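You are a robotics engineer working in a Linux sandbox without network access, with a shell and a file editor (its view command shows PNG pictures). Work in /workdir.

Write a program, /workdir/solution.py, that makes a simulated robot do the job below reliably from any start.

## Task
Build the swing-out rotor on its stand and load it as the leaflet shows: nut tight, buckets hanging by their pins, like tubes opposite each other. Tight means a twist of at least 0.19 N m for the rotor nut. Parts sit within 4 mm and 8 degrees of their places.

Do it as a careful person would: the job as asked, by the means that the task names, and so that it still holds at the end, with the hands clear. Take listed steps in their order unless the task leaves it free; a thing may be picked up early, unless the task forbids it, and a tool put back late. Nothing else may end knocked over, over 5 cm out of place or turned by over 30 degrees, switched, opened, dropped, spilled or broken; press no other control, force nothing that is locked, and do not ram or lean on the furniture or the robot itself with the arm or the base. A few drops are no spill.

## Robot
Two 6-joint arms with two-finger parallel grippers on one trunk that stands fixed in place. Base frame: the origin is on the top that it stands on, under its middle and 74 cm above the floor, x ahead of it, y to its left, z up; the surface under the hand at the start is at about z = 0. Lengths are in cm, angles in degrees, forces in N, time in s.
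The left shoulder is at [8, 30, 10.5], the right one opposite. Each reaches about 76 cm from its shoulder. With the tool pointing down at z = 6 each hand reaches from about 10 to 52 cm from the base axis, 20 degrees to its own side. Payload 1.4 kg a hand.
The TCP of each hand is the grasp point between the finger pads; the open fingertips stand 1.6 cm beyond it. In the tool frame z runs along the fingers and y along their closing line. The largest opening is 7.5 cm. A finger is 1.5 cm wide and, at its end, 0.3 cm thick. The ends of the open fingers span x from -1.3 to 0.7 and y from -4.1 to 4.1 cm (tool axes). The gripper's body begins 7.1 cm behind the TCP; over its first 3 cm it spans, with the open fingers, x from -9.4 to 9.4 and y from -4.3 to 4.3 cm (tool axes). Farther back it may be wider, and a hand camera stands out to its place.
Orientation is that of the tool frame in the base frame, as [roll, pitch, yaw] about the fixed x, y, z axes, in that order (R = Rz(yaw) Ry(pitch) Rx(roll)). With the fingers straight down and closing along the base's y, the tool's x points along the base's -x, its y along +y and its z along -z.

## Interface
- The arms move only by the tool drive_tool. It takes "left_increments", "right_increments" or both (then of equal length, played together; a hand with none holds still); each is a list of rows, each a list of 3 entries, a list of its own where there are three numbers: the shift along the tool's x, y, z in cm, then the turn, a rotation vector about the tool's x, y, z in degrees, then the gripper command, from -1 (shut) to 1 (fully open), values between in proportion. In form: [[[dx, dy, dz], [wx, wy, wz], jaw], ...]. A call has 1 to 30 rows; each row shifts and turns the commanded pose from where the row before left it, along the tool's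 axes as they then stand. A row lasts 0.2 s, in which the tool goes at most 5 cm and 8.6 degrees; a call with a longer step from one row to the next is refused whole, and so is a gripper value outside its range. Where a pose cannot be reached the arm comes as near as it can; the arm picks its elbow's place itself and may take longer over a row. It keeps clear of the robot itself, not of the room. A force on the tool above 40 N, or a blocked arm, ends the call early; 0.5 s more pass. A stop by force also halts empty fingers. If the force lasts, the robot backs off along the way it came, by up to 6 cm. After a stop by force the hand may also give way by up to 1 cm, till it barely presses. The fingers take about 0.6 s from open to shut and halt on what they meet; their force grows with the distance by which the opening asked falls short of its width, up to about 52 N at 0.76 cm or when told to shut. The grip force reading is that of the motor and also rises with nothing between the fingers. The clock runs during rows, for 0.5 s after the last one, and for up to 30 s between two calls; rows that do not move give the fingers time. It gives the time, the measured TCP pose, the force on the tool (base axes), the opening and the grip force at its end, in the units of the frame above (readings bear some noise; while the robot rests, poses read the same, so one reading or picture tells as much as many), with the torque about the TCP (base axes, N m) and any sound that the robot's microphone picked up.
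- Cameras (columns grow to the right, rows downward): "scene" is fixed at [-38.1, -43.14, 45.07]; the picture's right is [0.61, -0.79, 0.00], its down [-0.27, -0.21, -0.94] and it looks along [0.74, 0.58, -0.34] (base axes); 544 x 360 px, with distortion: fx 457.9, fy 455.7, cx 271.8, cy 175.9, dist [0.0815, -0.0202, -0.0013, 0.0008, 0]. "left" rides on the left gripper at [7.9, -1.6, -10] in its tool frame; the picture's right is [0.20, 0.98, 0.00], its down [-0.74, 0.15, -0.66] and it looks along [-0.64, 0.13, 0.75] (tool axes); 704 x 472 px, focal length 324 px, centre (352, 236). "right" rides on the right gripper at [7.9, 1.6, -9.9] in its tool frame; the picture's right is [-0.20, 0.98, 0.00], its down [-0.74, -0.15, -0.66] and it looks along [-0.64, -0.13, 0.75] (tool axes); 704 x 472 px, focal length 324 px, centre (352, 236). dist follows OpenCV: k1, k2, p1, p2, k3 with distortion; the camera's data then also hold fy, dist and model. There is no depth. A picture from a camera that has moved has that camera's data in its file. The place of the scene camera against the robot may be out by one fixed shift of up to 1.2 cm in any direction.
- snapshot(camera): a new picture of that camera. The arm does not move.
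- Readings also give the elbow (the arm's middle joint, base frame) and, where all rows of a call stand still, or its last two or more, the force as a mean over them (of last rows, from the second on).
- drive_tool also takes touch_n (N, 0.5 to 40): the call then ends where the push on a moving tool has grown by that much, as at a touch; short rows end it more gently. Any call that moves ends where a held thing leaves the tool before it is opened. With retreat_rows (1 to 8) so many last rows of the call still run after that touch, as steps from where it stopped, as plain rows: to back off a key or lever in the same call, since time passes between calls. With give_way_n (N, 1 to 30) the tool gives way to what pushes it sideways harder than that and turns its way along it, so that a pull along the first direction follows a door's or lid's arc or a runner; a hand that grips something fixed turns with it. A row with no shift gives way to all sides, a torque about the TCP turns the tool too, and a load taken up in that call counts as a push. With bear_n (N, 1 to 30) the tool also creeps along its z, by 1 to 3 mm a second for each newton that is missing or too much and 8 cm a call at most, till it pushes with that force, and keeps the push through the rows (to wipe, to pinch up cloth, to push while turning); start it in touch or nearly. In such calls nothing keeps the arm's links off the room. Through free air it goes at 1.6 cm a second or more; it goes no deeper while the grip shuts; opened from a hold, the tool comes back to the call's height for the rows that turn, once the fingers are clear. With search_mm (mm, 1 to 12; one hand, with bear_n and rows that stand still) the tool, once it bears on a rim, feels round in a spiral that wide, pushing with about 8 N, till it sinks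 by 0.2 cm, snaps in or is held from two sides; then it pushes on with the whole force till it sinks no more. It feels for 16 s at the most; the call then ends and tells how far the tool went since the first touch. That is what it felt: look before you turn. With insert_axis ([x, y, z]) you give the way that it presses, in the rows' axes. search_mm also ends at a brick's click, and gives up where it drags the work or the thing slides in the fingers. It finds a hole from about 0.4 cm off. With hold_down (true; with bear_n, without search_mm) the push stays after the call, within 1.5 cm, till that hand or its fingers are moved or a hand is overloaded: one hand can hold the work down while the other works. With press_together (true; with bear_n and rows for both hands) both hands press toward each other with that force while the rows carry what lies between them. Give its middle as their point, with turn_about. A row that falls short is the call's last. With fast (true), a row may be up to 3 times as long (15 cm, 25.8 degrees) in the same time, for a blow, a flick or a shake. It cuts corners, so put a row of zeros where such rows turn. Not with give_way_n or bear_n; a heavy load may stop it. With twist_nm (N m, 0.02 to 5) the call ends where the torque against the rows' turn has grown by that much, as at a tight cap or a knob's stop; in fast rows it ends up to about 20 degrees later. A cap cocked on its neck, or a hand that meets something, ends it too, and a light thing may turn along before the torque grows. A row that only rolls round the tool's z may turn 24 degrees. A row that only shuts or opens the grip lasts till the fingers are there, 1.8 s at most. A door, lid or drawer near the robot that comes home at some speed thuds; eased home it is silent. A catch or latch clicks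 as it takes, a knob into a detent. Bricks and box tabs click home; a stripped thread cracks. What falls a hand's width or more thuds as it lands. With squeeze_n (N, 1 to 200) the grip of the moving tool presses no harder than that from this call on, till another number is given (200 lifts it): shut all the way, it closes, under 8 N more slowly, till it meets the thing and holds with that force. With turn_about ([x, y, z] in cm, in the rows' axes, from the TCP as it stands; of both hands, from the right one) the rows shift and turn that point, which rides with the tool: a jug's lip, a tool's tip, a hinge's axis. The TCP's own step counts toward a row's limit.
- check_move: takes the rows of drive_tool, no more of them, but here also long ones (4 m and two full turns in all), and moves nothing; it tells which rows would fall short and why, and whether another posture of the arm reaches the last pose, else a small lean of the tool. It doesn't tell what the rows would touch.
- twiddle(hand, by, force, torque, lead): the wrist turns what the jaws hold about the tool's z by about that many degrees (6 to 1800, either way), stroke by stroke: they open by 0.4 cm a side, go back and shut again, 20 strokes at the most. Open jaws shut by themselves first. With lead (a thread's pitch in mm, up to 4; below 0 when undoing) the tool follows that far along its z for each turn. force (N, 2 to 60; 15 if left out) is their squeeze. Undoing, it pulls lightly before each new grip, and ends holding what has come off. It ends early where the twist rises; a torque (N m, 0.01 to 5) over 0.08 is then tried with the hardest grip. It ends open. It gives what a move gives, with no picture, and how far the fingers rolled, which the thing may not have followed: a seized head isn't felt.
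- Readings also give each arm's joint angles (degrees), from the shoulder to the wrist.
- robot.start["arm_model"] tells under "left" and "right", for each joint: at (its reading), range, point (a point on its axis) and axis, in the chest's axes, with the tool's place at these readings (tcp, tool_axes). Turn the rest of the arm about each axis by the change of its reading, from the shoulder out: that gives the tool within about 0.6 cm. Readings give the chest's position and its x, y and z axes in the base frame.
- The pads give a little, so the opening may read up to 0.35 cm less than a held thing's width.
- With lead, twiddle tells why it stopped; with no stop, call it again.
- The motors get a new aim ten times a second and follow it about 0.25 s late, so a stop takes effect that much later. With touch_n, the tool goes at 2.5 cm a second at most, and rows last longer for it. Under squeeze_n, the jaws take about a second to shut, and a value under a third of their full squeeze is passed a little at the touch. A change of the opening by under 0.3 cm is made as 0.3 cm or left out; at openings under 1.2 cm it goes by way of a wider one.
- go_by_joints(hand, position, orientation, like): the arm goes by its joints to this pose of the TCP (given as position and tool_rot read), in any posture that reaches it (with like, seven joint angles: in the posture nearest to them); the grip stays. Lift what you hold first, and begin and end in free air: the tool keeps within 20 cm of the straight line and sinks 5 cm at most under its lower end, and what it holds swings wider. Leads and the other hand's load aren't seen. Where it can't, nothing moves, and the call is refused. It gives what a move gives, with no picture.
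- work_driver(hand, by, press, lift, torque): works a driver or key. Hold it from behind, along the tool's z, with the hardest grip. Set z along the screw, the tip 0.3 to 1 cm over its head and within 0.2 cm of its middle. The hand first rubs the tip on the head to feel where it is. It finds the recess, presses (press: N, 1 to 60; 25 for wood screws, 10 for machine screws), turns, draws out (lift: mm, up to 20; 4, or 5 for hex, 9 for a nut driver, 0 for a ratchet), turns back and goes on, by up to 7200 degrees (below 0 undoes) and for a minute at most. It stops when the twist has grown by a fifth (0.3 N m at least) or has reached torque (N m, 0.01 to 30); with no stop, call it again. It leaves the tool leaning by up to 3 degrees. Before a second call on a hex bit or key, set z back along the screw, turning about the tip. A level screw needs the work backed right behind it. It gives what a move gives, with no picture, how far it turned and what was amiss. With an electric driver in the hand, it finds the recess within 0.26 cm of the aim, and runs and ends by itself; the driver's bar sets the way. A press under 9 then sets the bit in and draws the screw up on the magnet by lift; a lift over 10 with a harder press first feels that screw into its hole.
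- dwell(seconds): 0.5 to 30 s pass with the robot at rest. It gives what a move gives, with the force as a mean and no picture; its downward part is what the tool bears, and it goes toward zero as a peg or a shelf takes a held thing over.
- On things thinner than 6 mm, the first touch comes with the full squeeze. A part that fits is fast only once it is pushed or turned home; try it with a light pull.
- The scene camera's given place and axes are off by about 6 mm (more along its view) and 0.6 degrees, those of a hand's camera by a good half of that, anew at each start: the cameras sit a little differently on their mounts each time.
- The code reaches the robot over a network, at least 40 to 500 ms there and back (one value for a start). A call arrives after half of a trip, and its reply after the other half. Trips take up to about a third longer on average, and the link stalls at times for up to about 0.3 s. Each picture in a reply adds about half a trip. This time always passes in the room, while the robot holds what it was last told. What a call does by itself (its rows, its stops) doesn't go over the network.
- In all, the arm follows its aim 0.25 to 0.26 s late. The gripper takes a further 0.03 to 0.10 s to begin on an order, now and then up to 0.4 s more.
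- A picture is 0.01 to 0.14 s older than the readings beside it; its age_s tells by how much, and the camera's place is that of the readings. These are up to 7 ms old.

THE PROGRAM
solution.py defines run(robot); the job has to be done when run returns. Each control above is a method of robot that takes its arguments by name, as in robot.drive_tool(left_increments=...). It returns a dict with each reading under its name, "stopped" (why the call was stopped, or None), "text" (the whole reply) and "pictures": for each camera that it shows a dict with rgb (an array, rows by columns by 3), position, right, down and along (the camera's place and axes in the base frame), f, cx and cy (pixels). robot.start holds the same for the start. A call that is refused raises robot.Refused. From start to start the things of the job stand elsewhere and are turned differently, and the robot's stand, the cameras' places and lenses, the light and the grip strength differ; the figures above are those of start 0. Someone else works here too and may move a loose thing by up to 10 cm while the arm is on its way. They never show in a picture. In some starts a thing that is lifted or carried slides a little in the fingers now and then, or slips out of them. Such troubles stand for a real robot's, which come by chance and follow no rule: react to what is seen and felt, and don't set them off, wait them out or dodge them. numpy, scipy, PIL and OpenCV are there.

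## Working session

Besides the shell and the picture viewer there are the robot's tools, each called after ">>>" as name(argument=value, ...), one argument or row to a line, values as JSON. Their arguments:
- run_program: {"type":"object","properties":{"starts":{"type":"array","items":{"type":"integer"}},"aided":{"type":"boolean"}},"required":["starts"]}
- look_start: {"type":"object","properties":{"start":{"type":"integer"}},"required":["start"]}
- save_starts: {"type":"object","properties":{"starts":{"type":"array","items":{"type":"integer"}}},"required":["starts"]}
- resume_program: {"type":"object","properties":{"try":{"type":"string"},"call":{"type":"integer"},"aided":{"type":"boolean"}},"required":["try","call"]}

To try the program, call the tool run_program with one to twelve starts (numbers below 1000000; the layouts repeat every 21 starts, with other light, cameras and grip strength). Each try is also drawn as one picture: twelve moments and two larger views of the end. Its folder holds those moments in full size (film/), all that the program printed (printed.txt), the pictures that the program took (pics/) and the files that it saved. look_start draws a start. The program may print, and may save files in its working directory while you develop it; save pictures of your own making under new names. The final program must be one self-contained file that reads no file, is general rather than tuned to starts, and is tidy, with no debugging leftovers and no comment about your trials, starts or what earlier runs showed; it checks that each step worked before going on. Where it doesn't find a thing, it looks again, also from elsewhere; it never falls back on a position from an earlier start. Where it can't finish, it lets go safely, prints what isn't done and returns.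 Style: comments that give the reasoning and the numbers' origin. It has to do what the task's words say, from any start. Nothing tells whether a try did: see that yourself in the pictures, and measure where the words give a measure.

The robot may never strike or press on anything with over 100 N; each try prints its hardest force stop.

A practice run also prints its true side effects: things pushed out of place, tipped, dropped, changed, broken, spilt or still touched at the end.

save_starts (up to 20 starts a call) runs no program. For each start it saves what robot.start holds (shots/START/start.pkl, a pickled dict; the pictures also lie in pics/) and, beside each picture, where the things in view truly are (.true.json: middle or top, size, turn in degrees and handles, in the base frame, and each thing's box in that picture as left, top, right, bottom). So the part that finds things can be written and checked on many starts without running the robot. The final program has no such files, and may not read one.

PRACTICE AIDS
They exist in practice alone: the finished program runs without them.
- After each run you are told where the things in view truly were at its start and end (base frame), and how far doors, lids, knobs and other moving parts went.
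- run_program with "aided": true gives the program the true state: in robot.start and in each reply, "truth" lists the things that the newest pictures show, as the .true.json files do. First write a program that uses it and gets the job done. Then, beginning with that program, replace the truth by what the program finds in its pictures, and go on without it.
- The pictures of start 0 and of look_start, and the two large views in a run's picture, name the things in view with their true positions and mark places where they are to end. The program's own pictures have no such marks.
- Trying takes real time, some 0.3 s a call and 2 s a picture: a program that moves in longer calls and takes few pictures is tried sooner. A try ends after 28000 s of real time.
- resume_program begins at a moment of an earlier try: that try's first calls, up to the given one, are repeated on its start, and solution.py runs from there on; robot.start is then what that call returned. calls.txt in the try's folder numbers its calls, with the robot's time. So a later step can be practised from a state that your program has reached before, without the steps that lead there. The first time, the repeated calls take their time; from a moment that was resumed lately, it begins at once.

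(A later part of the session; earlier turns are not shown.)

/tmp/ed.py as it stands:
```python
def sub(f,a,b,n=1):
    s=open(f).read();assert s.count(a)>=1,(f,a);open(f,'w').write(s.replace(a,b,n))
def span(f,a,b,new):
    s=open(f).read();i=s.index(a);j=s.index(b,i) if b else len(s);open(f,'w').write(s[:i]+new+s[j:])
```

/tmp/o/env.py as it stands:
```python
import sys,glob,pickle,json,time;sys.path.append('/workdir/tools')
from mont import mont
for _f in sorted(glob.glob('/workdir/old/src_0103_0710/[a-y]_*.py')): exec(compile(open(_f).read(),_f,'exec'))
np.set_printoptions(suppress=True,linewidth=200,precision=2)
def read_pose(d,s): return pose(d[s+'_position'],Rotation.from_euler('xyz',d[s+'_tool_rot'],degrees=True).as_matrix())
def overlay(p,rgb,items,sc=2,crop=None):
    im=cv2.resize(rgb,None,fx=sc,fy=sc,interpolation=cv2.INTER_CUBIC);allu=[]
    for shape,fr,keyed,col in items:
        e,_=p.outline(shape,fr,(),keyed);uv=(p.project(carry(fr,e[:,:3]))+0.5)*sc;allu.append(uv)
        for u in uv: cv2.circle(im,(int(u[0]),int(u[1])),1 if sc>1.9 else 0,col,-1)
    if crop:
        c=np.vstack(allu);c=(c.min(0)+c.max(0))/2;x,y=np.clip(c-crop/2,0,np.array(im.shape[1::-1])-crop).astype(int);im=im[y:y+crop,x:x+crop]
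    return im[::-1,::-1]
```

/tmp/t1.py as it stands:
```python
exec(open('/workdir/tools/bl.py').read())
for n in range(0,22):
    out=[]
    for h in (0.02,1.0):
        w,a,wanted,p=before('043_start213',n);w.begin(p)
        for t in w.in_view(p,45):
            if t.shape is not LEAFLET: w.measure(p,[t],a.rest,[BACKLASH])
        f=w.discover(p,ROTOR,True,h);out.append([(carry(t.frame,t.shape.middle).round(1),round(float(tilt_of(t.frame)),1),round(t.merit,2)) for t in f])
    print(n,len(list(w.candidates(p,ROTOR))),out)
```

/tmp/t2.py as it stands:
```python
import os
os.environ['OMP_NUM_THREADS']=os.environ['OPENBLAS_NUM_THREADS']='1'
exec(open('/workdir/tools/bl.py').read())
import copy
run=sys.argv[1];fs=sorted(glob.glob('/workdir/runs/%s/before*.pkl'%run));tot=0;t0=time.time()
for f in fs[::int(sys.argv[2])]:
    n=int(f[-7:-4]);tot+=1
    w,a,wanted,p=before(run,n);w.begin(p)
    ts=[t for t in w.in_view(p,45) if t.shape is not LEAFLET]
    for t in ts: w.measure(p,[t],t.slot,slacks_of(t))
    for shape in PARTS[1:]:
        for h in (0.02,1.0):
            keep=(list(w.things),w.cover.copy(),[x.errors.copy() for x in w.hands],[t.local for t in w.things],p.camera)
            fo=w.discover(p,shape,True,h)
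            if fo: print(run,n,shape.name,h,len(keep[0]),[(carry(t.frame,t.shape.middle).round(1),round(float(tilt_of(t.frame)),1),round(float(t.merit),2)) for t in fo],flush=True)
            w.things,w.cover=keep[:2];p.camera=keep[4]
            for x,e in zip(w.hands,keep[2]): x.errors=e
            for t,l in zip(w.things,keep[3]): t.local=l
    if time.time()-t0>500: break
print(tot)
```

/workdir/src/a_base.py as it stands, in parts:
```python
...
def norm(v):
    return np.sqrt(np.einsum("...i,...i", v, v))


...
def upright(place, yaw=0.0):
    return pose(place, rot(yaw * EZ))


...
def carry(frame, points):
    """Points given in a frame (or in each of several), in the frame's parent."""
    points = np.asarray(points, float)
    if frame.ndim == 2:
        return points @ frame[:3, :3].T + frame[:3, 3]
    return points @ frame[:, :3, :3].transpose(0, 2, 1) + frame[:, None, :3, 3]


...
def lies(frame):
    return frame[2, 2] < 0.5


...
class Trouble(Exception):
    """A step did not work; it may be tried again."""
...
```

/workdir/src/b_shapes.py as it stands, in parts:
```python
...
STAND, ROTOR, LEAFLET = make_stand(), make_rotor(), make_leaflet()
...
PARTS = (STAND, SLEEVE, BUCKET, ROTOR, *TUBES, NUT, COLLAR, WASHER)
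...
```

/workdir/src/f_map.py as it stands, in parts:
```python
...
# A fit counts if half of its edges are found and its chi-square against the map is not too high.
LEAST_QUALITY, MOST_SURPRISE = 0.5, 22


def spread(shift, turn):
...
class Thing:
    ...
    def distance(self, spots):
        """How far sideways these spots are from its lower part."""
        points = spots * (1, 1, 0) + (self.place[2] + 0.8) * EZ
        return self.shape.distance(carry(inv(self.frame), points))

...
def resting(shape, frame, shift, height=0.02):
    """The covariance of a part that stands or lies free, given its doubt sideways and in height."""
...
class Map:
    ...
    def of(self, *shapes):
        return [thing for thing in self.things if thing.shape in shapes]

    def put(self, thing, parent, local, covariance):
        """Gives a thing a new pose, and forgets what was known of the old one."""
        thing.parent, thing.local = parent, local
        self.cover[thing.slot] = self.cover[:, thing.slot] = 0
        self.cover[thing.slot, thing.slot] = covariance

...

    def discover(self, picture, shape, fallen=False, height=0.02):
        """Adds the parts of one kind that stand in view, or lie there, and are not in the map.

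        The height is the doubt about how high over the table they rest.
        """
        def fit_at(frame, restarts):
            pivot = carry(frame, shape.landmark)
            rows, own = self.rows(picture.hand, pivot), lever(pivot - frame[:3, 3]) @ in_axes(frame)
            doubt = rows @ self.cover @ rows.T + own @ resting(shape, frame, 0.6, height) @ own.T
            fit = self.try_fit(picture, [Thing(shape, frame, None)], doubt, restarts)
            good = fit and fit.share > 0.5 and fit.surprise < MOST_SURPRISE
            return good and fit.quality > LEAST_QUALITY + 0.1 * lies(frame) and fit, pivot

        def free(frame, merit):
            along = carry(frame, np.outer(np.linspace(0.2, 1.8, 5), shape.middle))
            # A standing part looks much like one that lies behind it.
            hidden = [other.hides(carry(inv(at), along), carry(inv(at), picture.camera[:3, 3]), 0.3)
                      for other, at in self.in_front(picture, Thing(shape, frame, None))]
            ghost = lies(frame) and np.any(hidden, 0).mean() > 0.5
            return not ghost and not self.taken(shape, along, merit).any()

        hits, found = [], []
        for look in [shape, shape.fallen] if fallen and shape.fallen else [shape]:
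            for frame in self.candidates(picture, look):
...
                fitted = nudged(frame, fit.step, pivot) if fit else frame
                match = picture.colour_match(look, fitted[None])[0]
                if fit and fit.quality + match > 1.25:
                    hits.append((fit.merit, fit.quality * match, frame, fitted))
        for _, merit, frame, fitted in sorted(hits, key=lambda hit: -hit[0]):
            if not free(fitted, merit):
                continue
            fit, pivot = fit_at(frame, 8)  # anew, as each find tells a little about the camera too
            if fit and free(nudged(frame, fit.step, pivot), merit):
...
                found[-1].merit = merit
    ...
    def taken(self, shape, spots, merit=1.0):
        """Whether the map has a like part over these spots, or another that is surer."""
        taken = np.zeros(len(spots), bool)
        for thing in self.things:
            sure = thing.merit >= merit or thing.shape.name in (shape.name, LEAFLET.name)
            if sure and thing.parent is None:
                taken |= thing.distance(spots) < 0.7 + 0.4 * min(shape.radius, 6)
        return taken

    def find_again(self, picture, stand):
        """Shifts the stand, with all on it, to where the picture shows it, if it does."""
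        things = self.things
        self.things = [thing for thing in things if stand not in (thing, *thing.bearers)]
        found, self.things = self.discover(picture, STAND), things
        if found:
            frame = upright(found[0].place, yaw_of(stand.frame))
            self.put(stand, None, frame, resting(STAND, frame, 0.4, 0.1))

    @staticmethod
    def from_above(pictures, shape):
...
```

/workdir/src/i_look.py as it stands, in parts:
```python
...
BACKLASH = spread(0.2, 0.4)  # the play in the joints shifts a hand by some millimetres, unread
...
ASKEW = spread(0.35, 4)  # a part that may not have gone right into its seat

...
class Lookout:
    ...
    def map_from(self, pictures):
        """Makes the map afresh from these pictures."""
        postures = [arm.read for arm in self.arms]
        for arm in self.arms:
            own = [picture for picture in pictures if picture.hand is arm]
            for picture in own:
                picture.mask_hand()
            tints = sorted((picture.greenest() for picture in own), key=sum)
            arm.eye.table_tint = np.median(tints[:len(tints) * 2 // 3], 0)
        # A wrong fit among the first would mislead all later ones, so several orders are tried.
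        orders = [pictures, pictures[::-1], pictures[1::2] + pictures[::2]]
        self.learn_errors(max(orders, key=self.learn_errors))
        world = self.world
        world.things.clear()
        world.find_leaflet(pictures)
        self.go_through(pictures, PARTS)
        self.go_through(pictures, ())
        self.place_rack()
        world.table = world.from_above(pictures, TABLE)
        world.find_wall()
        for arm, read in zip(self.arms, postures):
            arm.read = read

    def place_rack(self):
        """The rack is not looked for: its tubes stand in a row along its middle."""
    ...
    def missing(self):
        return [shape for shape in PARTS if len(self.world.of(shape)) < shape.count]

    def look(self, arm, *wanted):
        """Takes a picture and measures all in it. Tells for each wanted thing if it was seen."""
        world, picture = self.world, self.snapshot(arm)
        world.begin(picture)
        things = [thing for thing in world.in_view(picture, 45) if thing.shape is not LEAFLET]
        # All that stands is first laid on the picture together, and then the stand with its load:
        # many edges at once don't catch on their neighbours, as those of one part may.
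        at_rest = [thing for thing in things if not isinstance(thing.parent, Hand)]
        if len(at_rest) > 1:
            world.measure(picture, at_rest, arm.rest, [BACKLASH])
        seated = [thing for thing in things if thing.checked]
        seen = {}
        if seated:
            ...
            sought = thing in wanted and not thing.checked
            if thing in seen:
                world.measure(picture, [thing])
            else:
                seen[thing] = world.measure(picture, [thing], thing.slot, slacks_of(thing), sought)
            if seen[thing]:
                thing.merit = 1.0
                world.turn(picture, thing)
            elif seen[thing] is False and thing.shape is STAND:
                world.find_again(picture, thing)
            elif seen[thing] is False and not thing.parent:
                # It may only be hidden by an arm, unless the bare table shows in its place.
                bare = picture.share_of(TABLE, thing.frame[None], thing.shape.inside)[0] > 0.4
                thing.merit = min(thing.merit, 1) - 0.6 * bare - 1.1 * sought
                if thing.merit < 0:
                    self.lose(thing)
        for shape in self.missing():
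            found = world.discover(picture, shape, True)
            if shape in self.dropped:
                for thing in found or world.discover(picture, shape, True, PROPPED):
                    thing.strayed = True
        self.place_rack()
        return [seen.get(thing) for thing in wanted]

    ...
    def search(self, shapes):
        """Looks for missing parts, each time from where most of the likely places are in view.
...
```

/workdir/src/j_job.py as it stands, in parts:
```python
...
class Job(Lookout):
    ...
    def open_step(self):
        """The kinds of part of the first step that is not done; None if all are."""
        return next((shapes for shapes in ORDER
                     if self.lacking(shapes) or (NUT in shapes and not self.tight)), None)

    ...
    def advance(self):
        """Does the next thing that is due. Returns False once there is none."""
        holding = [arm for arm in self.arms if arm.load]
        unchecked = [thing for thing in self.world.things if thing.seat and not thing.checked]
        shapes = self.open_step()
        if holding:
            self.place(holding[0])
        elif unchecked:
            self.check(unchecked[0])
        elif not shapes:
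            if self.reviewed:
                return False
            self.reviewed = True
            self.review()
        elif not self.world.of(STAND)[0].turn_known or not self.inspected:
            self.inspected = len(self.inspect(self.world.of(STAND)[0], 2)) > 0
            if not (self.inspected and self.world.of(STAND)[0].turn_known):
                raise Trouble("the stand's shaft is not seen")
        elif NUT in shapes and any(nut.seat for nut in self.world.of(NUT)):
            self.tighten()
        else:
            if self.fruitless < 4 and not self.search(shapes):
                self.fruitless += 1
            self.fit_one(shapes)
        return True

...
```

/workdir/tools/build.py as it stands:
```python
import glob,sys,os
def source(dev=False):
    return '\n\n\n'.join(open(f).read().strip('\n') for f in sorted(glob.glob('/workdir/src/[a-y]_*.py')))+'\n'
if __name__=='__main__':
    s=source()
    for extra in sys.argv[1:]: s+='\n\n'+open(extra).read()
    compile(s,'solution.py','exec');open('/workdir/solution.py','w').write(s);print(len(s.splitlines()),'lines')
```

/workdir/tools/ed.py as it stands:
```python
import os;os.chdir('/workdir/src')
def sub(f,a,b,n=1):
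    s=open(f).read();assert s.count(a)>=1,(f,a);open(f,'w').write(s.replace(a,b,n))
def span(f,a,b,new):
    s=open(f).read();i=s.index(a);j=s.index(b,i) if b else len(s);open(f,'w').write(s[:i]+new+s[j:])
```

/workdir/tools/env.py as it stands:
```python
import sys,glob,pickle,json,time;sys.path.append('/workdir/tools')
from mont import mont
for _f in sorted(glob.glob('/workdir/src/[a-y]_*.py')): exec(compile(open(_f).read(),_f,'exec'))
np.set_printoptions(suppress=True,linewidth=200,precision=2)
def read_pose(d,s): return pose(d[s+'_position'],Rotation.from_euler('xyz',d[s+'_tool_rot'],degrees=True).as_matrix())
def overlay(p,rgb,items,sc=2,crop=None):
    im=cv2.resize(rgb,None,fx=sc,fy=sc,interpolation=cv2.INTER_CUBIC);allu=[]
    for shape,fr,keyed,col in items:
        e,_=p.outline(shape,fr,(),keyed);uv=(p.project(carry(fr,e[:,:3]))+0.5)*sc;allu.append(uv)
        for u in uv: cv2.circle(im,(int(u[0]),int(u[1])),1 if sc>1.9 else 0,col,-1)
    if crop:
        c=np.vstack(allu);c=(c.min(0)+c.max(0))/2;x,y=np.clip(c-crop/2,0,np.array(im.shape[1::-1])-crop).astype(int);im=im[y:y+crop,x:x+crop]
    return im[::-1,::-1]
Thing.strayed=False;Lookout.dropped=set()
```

```bash
cd /workdir && cat > /tmp/e5.py <<'X'
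exec(open('/workdir/tools/ed.py').read())
span('f_map.py','    def discover(self','        def fit_at','''    def discover(self, picture, shape, fallen=False, prop=None):
        """Adds the parts of one kind that stand in view, or lie there, and are not in the map.

        Given a prop, it seeks those that lean on it. Their pose is freer, so they must fit better.
        """
''')
sub('f_map.py','''        hits, found = [], []
''','''        hits, found, height = [], [], PROPPED if prop else 0.02
''')
sub('f_map.py','''                fit, pivot = fit_at(frame, 4 * lies(frame) + 8 * (height > 0.1))
''','''                middle = carry(frame, [shape.middle])
                if prop and prop.distance(middle)[0] > max(shape.radius, shape.height / 2):
                    continue
                fit, pivot = fit_at(frame, 8 if prop else 4 * lies(frame))
''')
sub('f_map.py','fit.quality + match > 1.25:','fit.quality + match > (1.68 if prop else 1.25):')
sub('f_map.py','''LEAST_QUALITY, MOST_SURPRISE = 0.5, 22
''','''LEAST_QUALITY, MOST_SURPRISE = 0.5, 22
PROPPED = 1.0  # the doubt in height of a part that has fallen on the stand's base, 1.6 thick
''')
sub('i_look.py','''PROPPED = 1.0  # a fallen part may have one side on the stand's base, which is 1.6 thick
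''','')
sub('i_look.py','''world.discover(picture, shape, True, PROPPED)''','''world.discover(picture, shape, True, world.of(STAND)[0])''')
sub('f_map.py','''        """Whether the map has a like part over these spots, or another that is surer."""
        taken = np.zeros(len(spots), bool)
''','''        """Whether these spots are under an arm's foot, a like part, or another that is surer."""
        taken = np.any([norm((spots - hand.foot)[:, :2]) < 6 for hand in self.hands], 0)
''')
X
python3 /tmp/e5.py; grep -n "def discover" -A48 src/f_map.py | head -60; sed -i 's/for h in (0.02,1.0)/for h in (0,1)/; s/True,h)/True,w.of(STAND)[0] if h else None)/' /tmp/t1.py /tmp/t2.py; python3 /tmp/t1.py | grep -c array;  python3 /tmp/t2.py 039_start214 2 > /tmp/a.txt 2>&1 & python3 /tmp/t2.py 039_start202 2 > /tmp/b.txt 2>&1; wait; cat /tmp/a.txt /tmp/b.txt | cut -c1-120 | tail -60
```

```text
339:    def discover(self, picture, shape, fallen=False, prop=None):
340-        """Adds the parts of one kind that stand in view, or lie there, and are not in the map.
341-
342-        Given a prop, it seeks those that lean on it. Their pose is freer, so they must fit better.
343-        """
344-        def fit_at(frame, restarts):
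345-            pivot = carry(frame, shape.landmark)
346-            rows, own = self.rows(picture.hand, pivot), lever(pivot - frame[:3, 3]) @ in_axes(frame)
347-            doubt = rows @ self.cover @ rows.T + own @ resting(shape, frame, 0.6, height) @ own.T
348-            fit = self.try_fit(picture, [Thing(shape, frame, None)], doubt, restarts)
349-            good = fit and fit.share > 0.5 and fit.surprise < MOST_SURPRISE
350-            return good and fit.quality > LEAST_QUALITY + 0.1 * lies(frame) and fit, pivot
351-
352-        def free(frame, merit):
353-            along = carry(frame, np.outer(np.linspace(0.2, 1.8, 5), shape.middle))
354-            # A standing part looks much like one that lies behind it.
355-            hidden = [other.hides(carry(inv(at), along), carry(inv(at), picture.camera[:3, 3]), 0.3)
356-                      for other, at in self.in_front(picture, Thing(shape, frame, None))]
357-            ghost = lies(frame) and np.any(hidden, 0).mean() > 0.5
358-            return not ghost and not self.taken(shape, along, merit).any()
359-
360-        hits, found, height = [], [], PROPPED if prop else 0.02
361-        for look in [shape, shape.fallen] if fallen and shape.fallen else [shape]:
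362-            for frame in self.candidates(picture, look):
363-                middle = carry(frame, [shape.middle])
364-                if prop and prop.distance(middle)[0] > max(shape.radius, shape.height / 2):
365-                    continue
366-                fit, pivot = fit_at(frame, 8 if prop else 4 * lies(frame))
367-                fitted = nudged(frame, fit.step, pivot) if fit else frame
368-                match = picture.colour_match(look, fitted[None])[0]
369-                if fit and fit.quality + match > (1.68 if prop else 1.25):
370-                    hits.append((fit.merit, fit.quality * match, frame, fitted))
371-        for _, merit, frame, fitted in sorted(hits, key=lambda hit: -hit[0]):
372-            if not free(fitted, merit):
373-                continue
374-            fit, pivot = fit_at(frame, 8)  # anew, as each find tells a little about the camera too
375-            if fit and free(nudged(frame, fit.step, pivot), merit):
376-                found.append(self.add(shape, frame, resting(shape, frame, 5, height)))
377-                found[-1].merit = merit
378-                self.update(self.rows(found[-1], pivot) - self.rows(picture.hand, pivot),
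379-                            fit.info, fit.pull)
380-                picture.camera = picture.hand.true() @ picture.hand.eye.mount
381-        return found
382-
383-    def taken(self, shape, spots, merit=1.0):
384-        """Whether these spots are under an arm's foot, a like part, or another that is surer."""
385-        taken = np.any([norm((spots - hand.foot)[:, :2]) < 6 for hand in self.hands], 0)
386-        for thing in self.things:
387-            sure = thing.merit >= merit or thing.shape.name in (shape.name, LEAFLET.name)
6
039_start214 59 washer 0 19 [(array([43.7, -4.8,  0.4]), 0.0, 0.5)]
039_start214 73 bucket 0 19 [(array([34.8, 66. ,  1.9]), 87.3, 0.53)]
039_start214 75 bucket 0 19 [(array([34.9, 65.7,  1.9]), 87.3, 0.43)]
039_start214 77 bucket 0 19 [(array([34.4, 66.6,  1.9]), 87.3, 0.45)]
039_start214 79 bucket 0 19 [(array([34.7, 65.9,  1.9]), 87.3, 0.51)]
039_start214 81 bucket 0 19 [(array([35. , 66.4,  1.9]), 87.3, 0.4)]
039_start214 83 bucket 0 19 [(array([34.4, 65.2,  1.9]), 87.3, 0.57)]
039_start214 87 bucket 0 19 [(array([34. , 62.9,  1.9]), 87.3, 0.49)]
039_start214 109 bucket 0 19 [(array([40.1, 33.8,  1.9]), 87.4, 0.62)]
039_start214 111 bucket 0 19 [(array([40.3, 34.2,  1.9]), 87.5, 0.79)]
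039_start214 113 bucket 0 19 [(array([40.2, 34. ,  1.9]), 87.2, 0.8)]
039_start214 117 bucket 0 19 [(array([40.1, 34.1,  1.9]), 87.3, 0.76)]
039_start214 141 yellow tube 0 19 [(array([46.9, -9.7,  6.5]), 0.6, 0.94), (array([46.2, -5.1,  6.4]), 1.4, 0.8)]
039_start214 145 bucket 0 19 [(array([ 69.1, -48.5,   1.9]), 87.3, 0.57)]
039_start214 155 bucket 0 19 [(array([  7.9, -50.5,   1.9]), 87.3, 0.5)]
039_start214 181 bucket 0 20 [(array([ 87. , -36.3,   1.9]), 87.3, 0.39)]
039_start214 189 yellow tube 0 18 [(array([26. , -6.3,  0.9]), 88.2, 0.66)]
106
039_start202 149 sleeve 0 19 [(array([26.3,  1.9,  4.3]), 0.1, 0.53)]
97
```

```bash
cd /workdir && grep PRINT runs/039_start214/dev.txt | cut -c1-100; python3 tools/show.py 039_start214 73 111 141 189 -s 0.8 -w 2
```

```text
  60  PRINT the stand's shaft is not seen
  77  PRINT the stand's shaft is not seen
 497    PRINT rig: lets go of bucket at [37.3 38.8 14.2]
 498  PRINT the bucket has slipped out of the fingers
 528  PRINT the bucket is not in its place
 618   PRINT rig: lets go of sleeve at [30.  11.  21.5]
 619  PRINT the sleeve has slipped out of the fingers
 750    PRINT rig: lets go of yellow tube at [35.8  3.2 24.7]
 751  PRINT the yellow tube has slipped out of the fingers
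 758  PRINT the yellow tube is not where it was
 930  PRINT The rotor is built and loaded.
```

View /workdir/pics/show.png

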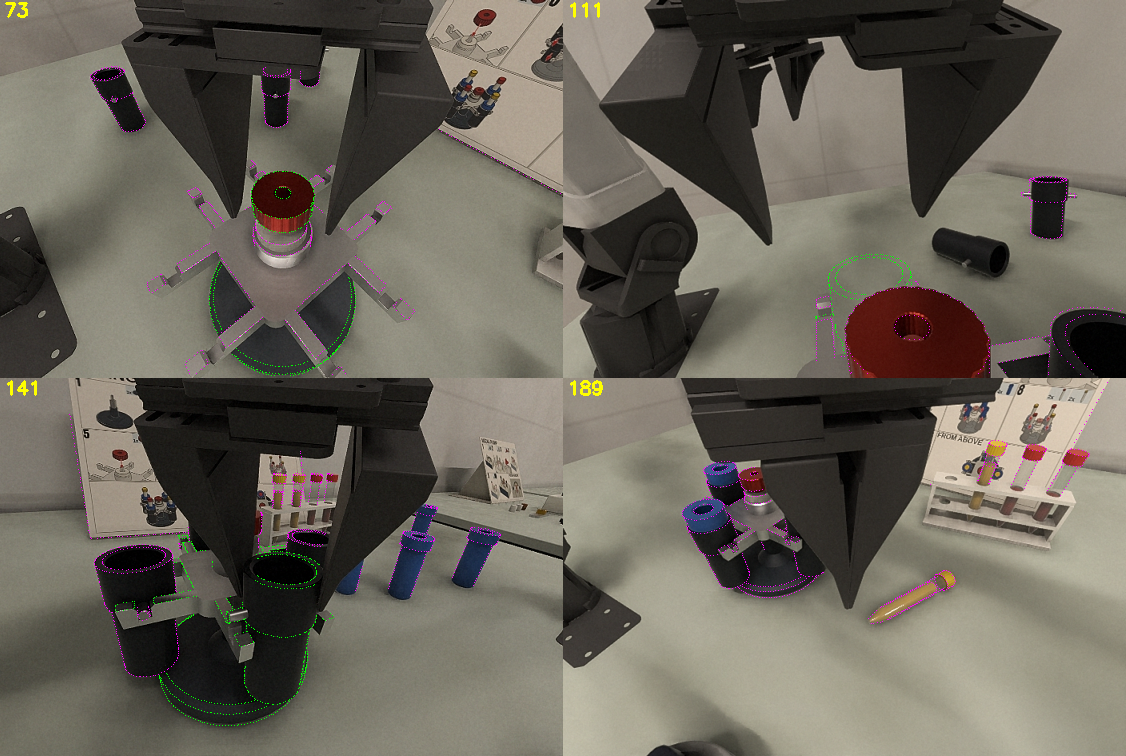

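```bash
cd /workdir && sed -n 1,48p runs/039_start214/dev.txt | cut -c1-170 | grep -v arrive; python3 tools/show.py 039_start214 22 23 24 25 -s 0.8 -w 2
```

```text
  45  survey ->   54.3s
  45  leaflet[65.9  1.1 -0.2]/3y-96 stand[33.1  8.4 -0. ]/10 bucket[36.9 50.4 -0. ]/6 bucket[24.8 46.3  0. ]/8y-24 rotor[21.8 31.4  0. ]/6y73 yellow tube[46.3 -9.2  0.6]/
  45  [array([ 0.4, -0.1, -0. ,  3. , -0.3,  2. ]), array([ 0.1, -0. ,  0.4, -0.2,  0.1,  0.4])]
  45  search .. -> True 
  45  === state saved
  48   look#21 l F sta q0.00 s0.70 x0
  50   look#22 l F G5 q0.47 s0.66 x6 | sta q0.00 s0.73 x0
  52   look#23 l F sta q0.00 s0.62 x0
  56   look#24 r ? sta q0.01 s0.42 x0
  60   look#25 l F G6 q0.35 s0.54 x1 | sta q0.00 s0.72 x0
  60  inspect stand[33.1  8.4 -0. ] 2 -> ()  5.7s
  60  PRINT the stand's shaft is not seen
  62  recover ->  
  62  === state saved
  64   look#26 l F G7 q0.49 s0.60 x1 | sta q0.00 s0.70 x0
  66   look#27 l F G5 q0.42 s0.68 x3 | sta q0.00 s0.71 x0
  68   look#28 l F sta q0.00 s0.61 x1
  72   look#29 r ? G3 q0.48 s0.66 x1 | sta q0.01 s0.44 x0
  77   look#30 l F G7 q0.40 s0.64 x3 | sta q0.02 s1.00 x2
  77  inspect stand[24.2 12.3  0. ] 2 -> ()  5.8s
  77  PRINT the stand's shaft is not seen
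  79  recover ->  
  79  === state saved
  81   look#31 l T sta q0.90 s0.69 x6 | sta q0.87 s0.74 x0
  83   look#32 l T sta q0.76 s0.74 x14 | *sta q0.84 s0.75 x1
  83  inspect stand[24.  12.3  0.1] 2 -> ((),())  2.1s
  83  === state saved
  83  search (collar) -> True 
  83  plan collar[ 51.5 -27.4  -0. ] seat(stand [24.  12.3  6.7]) -> (4.12,R,(1,6),seat(stand [24.  12.3  6.7])) 
  86   look#33 r T col q0.93 s1.00 x4
  88   look#34 r T col q0.86 s1.00 x12 | *col q0.89 s1.00 x1
  92   look#35 r T col q0.87 s1.00 x27 | *col q0.90 s1.00 x3
  94   look#36 r T col q0.89 s1.00 x7
  95   shut gap 3.28
  96  pick R collar[ 51.3 -27.5   8.7] (1,6) -> True gap 3.28 posture [ 3. 45. 10. 13. 23.]
  98     look#37 r TT sta q0.89 s0.57 x3 | col q0.86 s0.71 x1
  98    sight ->  rel [ 0.18 -0.5   6.54] tilt 1.7 twist -0.0 F [1.9, 0.9, 0.5]
  98   bring -> seat(stand [24.  12.3  6.6]) posture [67. 45. 15.  3. 23.]
 101    look#38 r TT sta q0.88 s0.55 x28 | *sta q0.89 s0.55 x1 | *rot q0.82 s0.94 x2 | col q0.84 s0.71 x3
 101   sight ->  rel [-0.14  0.09  6.25] tilt 0.3 twist 0.0 F [0.1, -0.4, -1.5]
 105    look#39 r TT sta q0.87 s0.54 x5 | col q0.88 s0.63 x0
 105   sight ->  rel [-0.09 -0.04  3.82] tilt 0.1 twist -0.0 F [1.7, 7.2, 2.4]
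 106    before wiggle h 3.17 aim-read 0.43 [1.7, 3.2, 1.1]
 108    before wiggle h 3.33 aim-read -0.07 [-0.2, 2.1, 0.3]
```

View /workdir/pics/show.png

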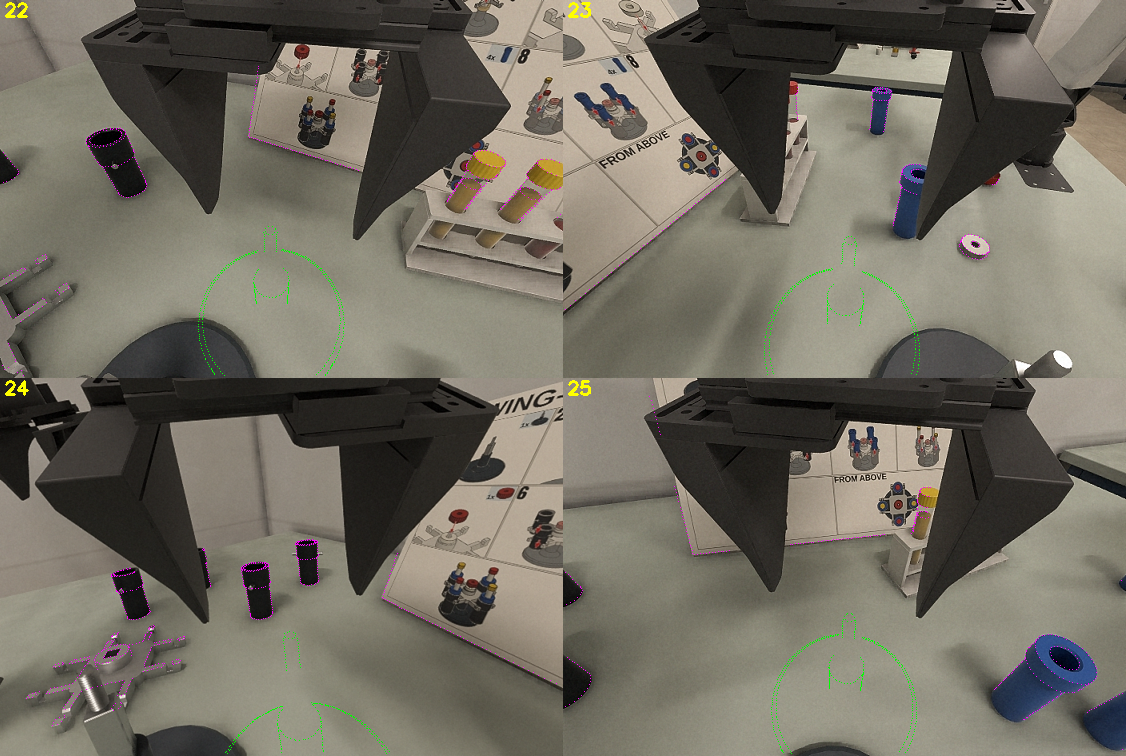

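```bash
cd /workdir && cat > /tmp/e6.py <<'X'
exec(open('/workdir/tools/ed.py').read())
sub('i_look.py','''        return [shape for shape in PARTS if len(self.world.of(shape)) < shape.count]
''','''        return [shape for shape in PARTS
                if sum(thing.merit >= 0 for thing in self.world.of(shape)) < shape.count]

    def seek(self, picture, shape):
        """Looks all over a picture for missing parts of one kind."""
        world, stands = self.world, self.world.of(STAND)
        if shape is STAND and stands:
            world.find_again(picture, stands[0])
            return
        found = world.discover(picture, shape, True)
        if shape in self.dropped:
            for thing in found or world.discover(picture, shape, True, stands[0]):
                thing.strayed = True
''')
sub('i_look.py','''            elif seen[thing] is False and thing.shape is STAND:
                world.find_again(picture, thing)
''','''            elif seen[thing] is False and thing.shape is STAND:  # it is kept for what it bears
                thing.merit, self.last_seen[STAND] = -1.0, thing.place
''')
span('i_look.py','''        for shape in self.missing():
            found = world''','''        self.place_rack()
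        return [seen''','''        for shape in self.missing():
            self.seek(picture, shape)
''')
sub('f_map.py','''            self.put(stand, None, frame, resting(STAND, frame, 0.4, 0.1))
''','''            self.put(stand, None, frame, resting(STAND, frame, 0.4, 0.1))
            stand.merit = found[0].merit
''')
sub('j_job.py','''        shapes = self.open_step()
        if holding:
''','''        shapes = self.open_step()
        if not self.search([STAND]):
            raise Trouble("the stand cannot be found")
        if holding:
''')
X
python3 /tmp/e6.py; grep -n "def look" -A36 src/i_look.py | tail -22; python3 tools/build.py tools/foot.py; python3 tools/smoke.py | tail -3; cat tools/sim.py | sed -n 6,60p
```

```text
160-        for thing in things:
161-            sought = thing in wanted and not thing.checked
162-            if thing in seen:
163-                world.measure(picture, [thing])
164-            else:
165-                seen[thing] = world.measure(picture, [thing], thing.slot, slacks_of(thing), sought)
166-            if seen[thing]:
167-                thing.merit = 1.0
168-                world.turn(picture, thing)
169-            elif seen[thing] is False and thing.shape is STAND:  # it is kept for what it bears
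170-                thing.merit, self.last_seen[STAND] = -1.0, thing.place
171-            elif seen[thing] is False and not thing.parent:
172-                # It may only be hidden by an arm, unless the bare table shows in its place.
173-                bare = picture.share_of(TABLE, thing.frame[None], thing.shape.inside)[0] > 0.4
174-                thing.merit = min(thing.merit, 1) - 0.6 * bare - 1.1 * sought
175-                if thing.merit < 0:
176-                    self.lose(thing)
177-        for shape in self.missing():
178-            self.seek(picture, shape)
179-        self.place_rack()
180-        return [seen.get(thing) for thing in wanted]
181-
2746 lines
the fingers missed the collar
the fingers missed the collar
Given up: too much has gone wrong. Not done: 1 x collar, 1 x rotor, 1 x washer, 1 x nut, 4 x bucket, 4 x sleeve, 2 x red tube, 2 x yellow tube, tightening the nut.
class R:
    class Refused(Exception): pass
def play(self,aims,openings=None,**o):
    self.parked=False;self.aim=self.read=aims[-1]
    self.gap=self.opening if self.opening>0 else getattr(self,'w',0.0);self.reply={self.side+'_contact_force':[0,0,0],self.side+'_ft_torque':[0,0,0],'stopped':None}
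Arm.play=play;Arm.reaches=lambda *a:True
Arm.arrive=lambda self,goal,*a,**k:self.play([goal])
class Dry(Job):
    def look(self,arm,*w):
        for t in w:
            if not t.turn_known and not lies(t.frame): t.turn_known=True
        return [True]*len(w)
    def search(self,*a): return True
    def lose(self,t): pass
    def pick(self,arm,thing,grip,*a):
        arm.w=GRIPS[thing.shape].width-0.1;self.pk=(thing.place.round().astype(int)[:2].tolist(),self.planner.posture(arm,grips_on(thing.shape,thing.frame)[grip]).round().astype(int)[[1,3,4]].tolist(),self.merits(arm,thing)[grip]);return Job.pick(self,arm,thing,grip,*a)
    def best_push(self,t,lift):
        r=self.bp=Job.best_push(self,t,lift);return r
    def nudge(self,t):
        if not Job.nudge(self,t): raise Stuck('unreached')
        arm,tool,sh=self.bp;m=carry(t.frame,t.shape.middle);way=unit(sh);L=norm(sh)-1;ax=t.frame[:3,2]*(1,1,0);ac=np.cross(ax,EZ)
        u=np.clip(np.cross(carry(tool,PAD)-m,way)[2]/(np.cross(ax,way)[2]+1e-6)/(t.shape.height/2),-.67,.67);al=np.r_[-1,0,1.]
        end=carry(t.frame,np.outer(1+al,t.shape.middle))+L*(way+np.outer((1+3*u*al)/(1+3*u*u)-1,ac)*(ac@way))
        t.local=pose((end[1]-m)*(1,1,0))@about(m,lies(t.frame)*(bearing_of(end[-1]-end[0])-bearing_of(t.frame[:3,2]))*EZ)@t.local;self.out.append('push%s%d'%(arm.side[0].upper(),hand_angles(tool)[1]))
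    def tighten(self):
        nut=self.world.of(NUT)[0];a,y,p,sw=self.stroke_for(nut);self.out.append('T%s%d/%d'%(a.side[0],PITCHES[p],sw));nut.local=pose(NUT_LEVEL*EZ);self.tight=True
    def let_go(self,arm,seat):
        t=arm.load;po=self.planner.posture(arm,arm.true()).round().astype(int)
        if V: print(' ',t.shape.name,arm.side[0],'from %s %s m%.1f'%self.pk,'->',seat.frame[:3,3].round(),po[[1,3,4]])
        self.out.append('%s%s%d%s'%(t.shape.name[0],arm.side[0].upper(),round(self.pk[1][2]),'' if seat.parent else '*'))
        L=arm.linkage;b=L.sign[2]*(L.solve(raised(arm.true(),seat.mouth)[None])[0][0,2]-L.zero[2])
        if b<45: self.out[-1]+='(b%d)'%b
        Job.let_go(self,arm,seat);arm.w=0
def make(s):
    r=R();r.start=pickle.load(open('/workdir/shots/%d/start.pkl'%s,'rb'));J=Dry(r);J.world=J.planner.world=Map(J.arms);J.out=[]
    for x in things(s):
        if x['name'] in NAME:
            sh=NAME[x['name']];t=J.world.add(sh,upright((*x['centre'][:2],TUBE_FOOT*(sh in TUBES)),x['yaw']),spread(.01,.1));t.turn_known=True
        if x['name']=='tube holder': J.world.add(RACK,upright((*x['centre'][:2],0),x['yaw']),spread(0,0))
    if not J.world.of(RACK): J.place_rack()
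    J.world.table=np.ones((len(TABLE_X),len(TABLE_Y)),np.float32);J.world.table[TABLE_X<-2]=-1
    d=pickle.load(open('/workdir/tools/tab/tab%d.pkl'%s,'rb'));k=list(d);J.world.table=d[k[0]];J.world.find_wall()
    for a in J.arms: a.aim=a.read=J.planner.tools_at(a,[mirrored(a,PARKED)])[0];a.gap=a.opening=0.;a.parked=True
    J.lack=[sh.name[:3] for sh in J.missing()]+['leaf']*(not J.world.of(LEAFLET));return J
if __name__=='__main__':
  for s in [int(a) for a in sys.argv[1:] if a[0]!='-']:
    J=make(s);t0=time.time()
    try:
        if hasattr(Job,'clear_ahead'): J.clear_ahead()
        J.work()
    except (Trouble,Stuck) as e: J.out.append('FAIL %s'%e)
    print(s,J.world.of(STAND)[0].place[:2].round(),J.lack,' '.join(J.out),'%.0fs'%(time.time()-t0),flush=True)
```

```bash
cd /workdir && cat > /tmp/e7.py <<'X'
exec(open('/workdir/tools/ed.py').read())
sub('f_map.py','''        if found:
            frame = upright(found[0]''','''        if found and norm(found[0].place - stand.place) < 13:  # things are moved by 10 at most
            frame = upright(found[0]''')
X
python3 /tmp/e7.py; python3 tools/build.py tools/foot.py tools/rig.py; python3 tools/smoke.py | tail -1
```

```text
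2779 lines
Given up: too much has gone wrong. Not done: 1 x collar, 1 x rotor, 1 x washer, 1 x nut, 4 x bucket, 4 x sleeve, 2 x red tube, 2 x yellow tube, tightening the nut.
```

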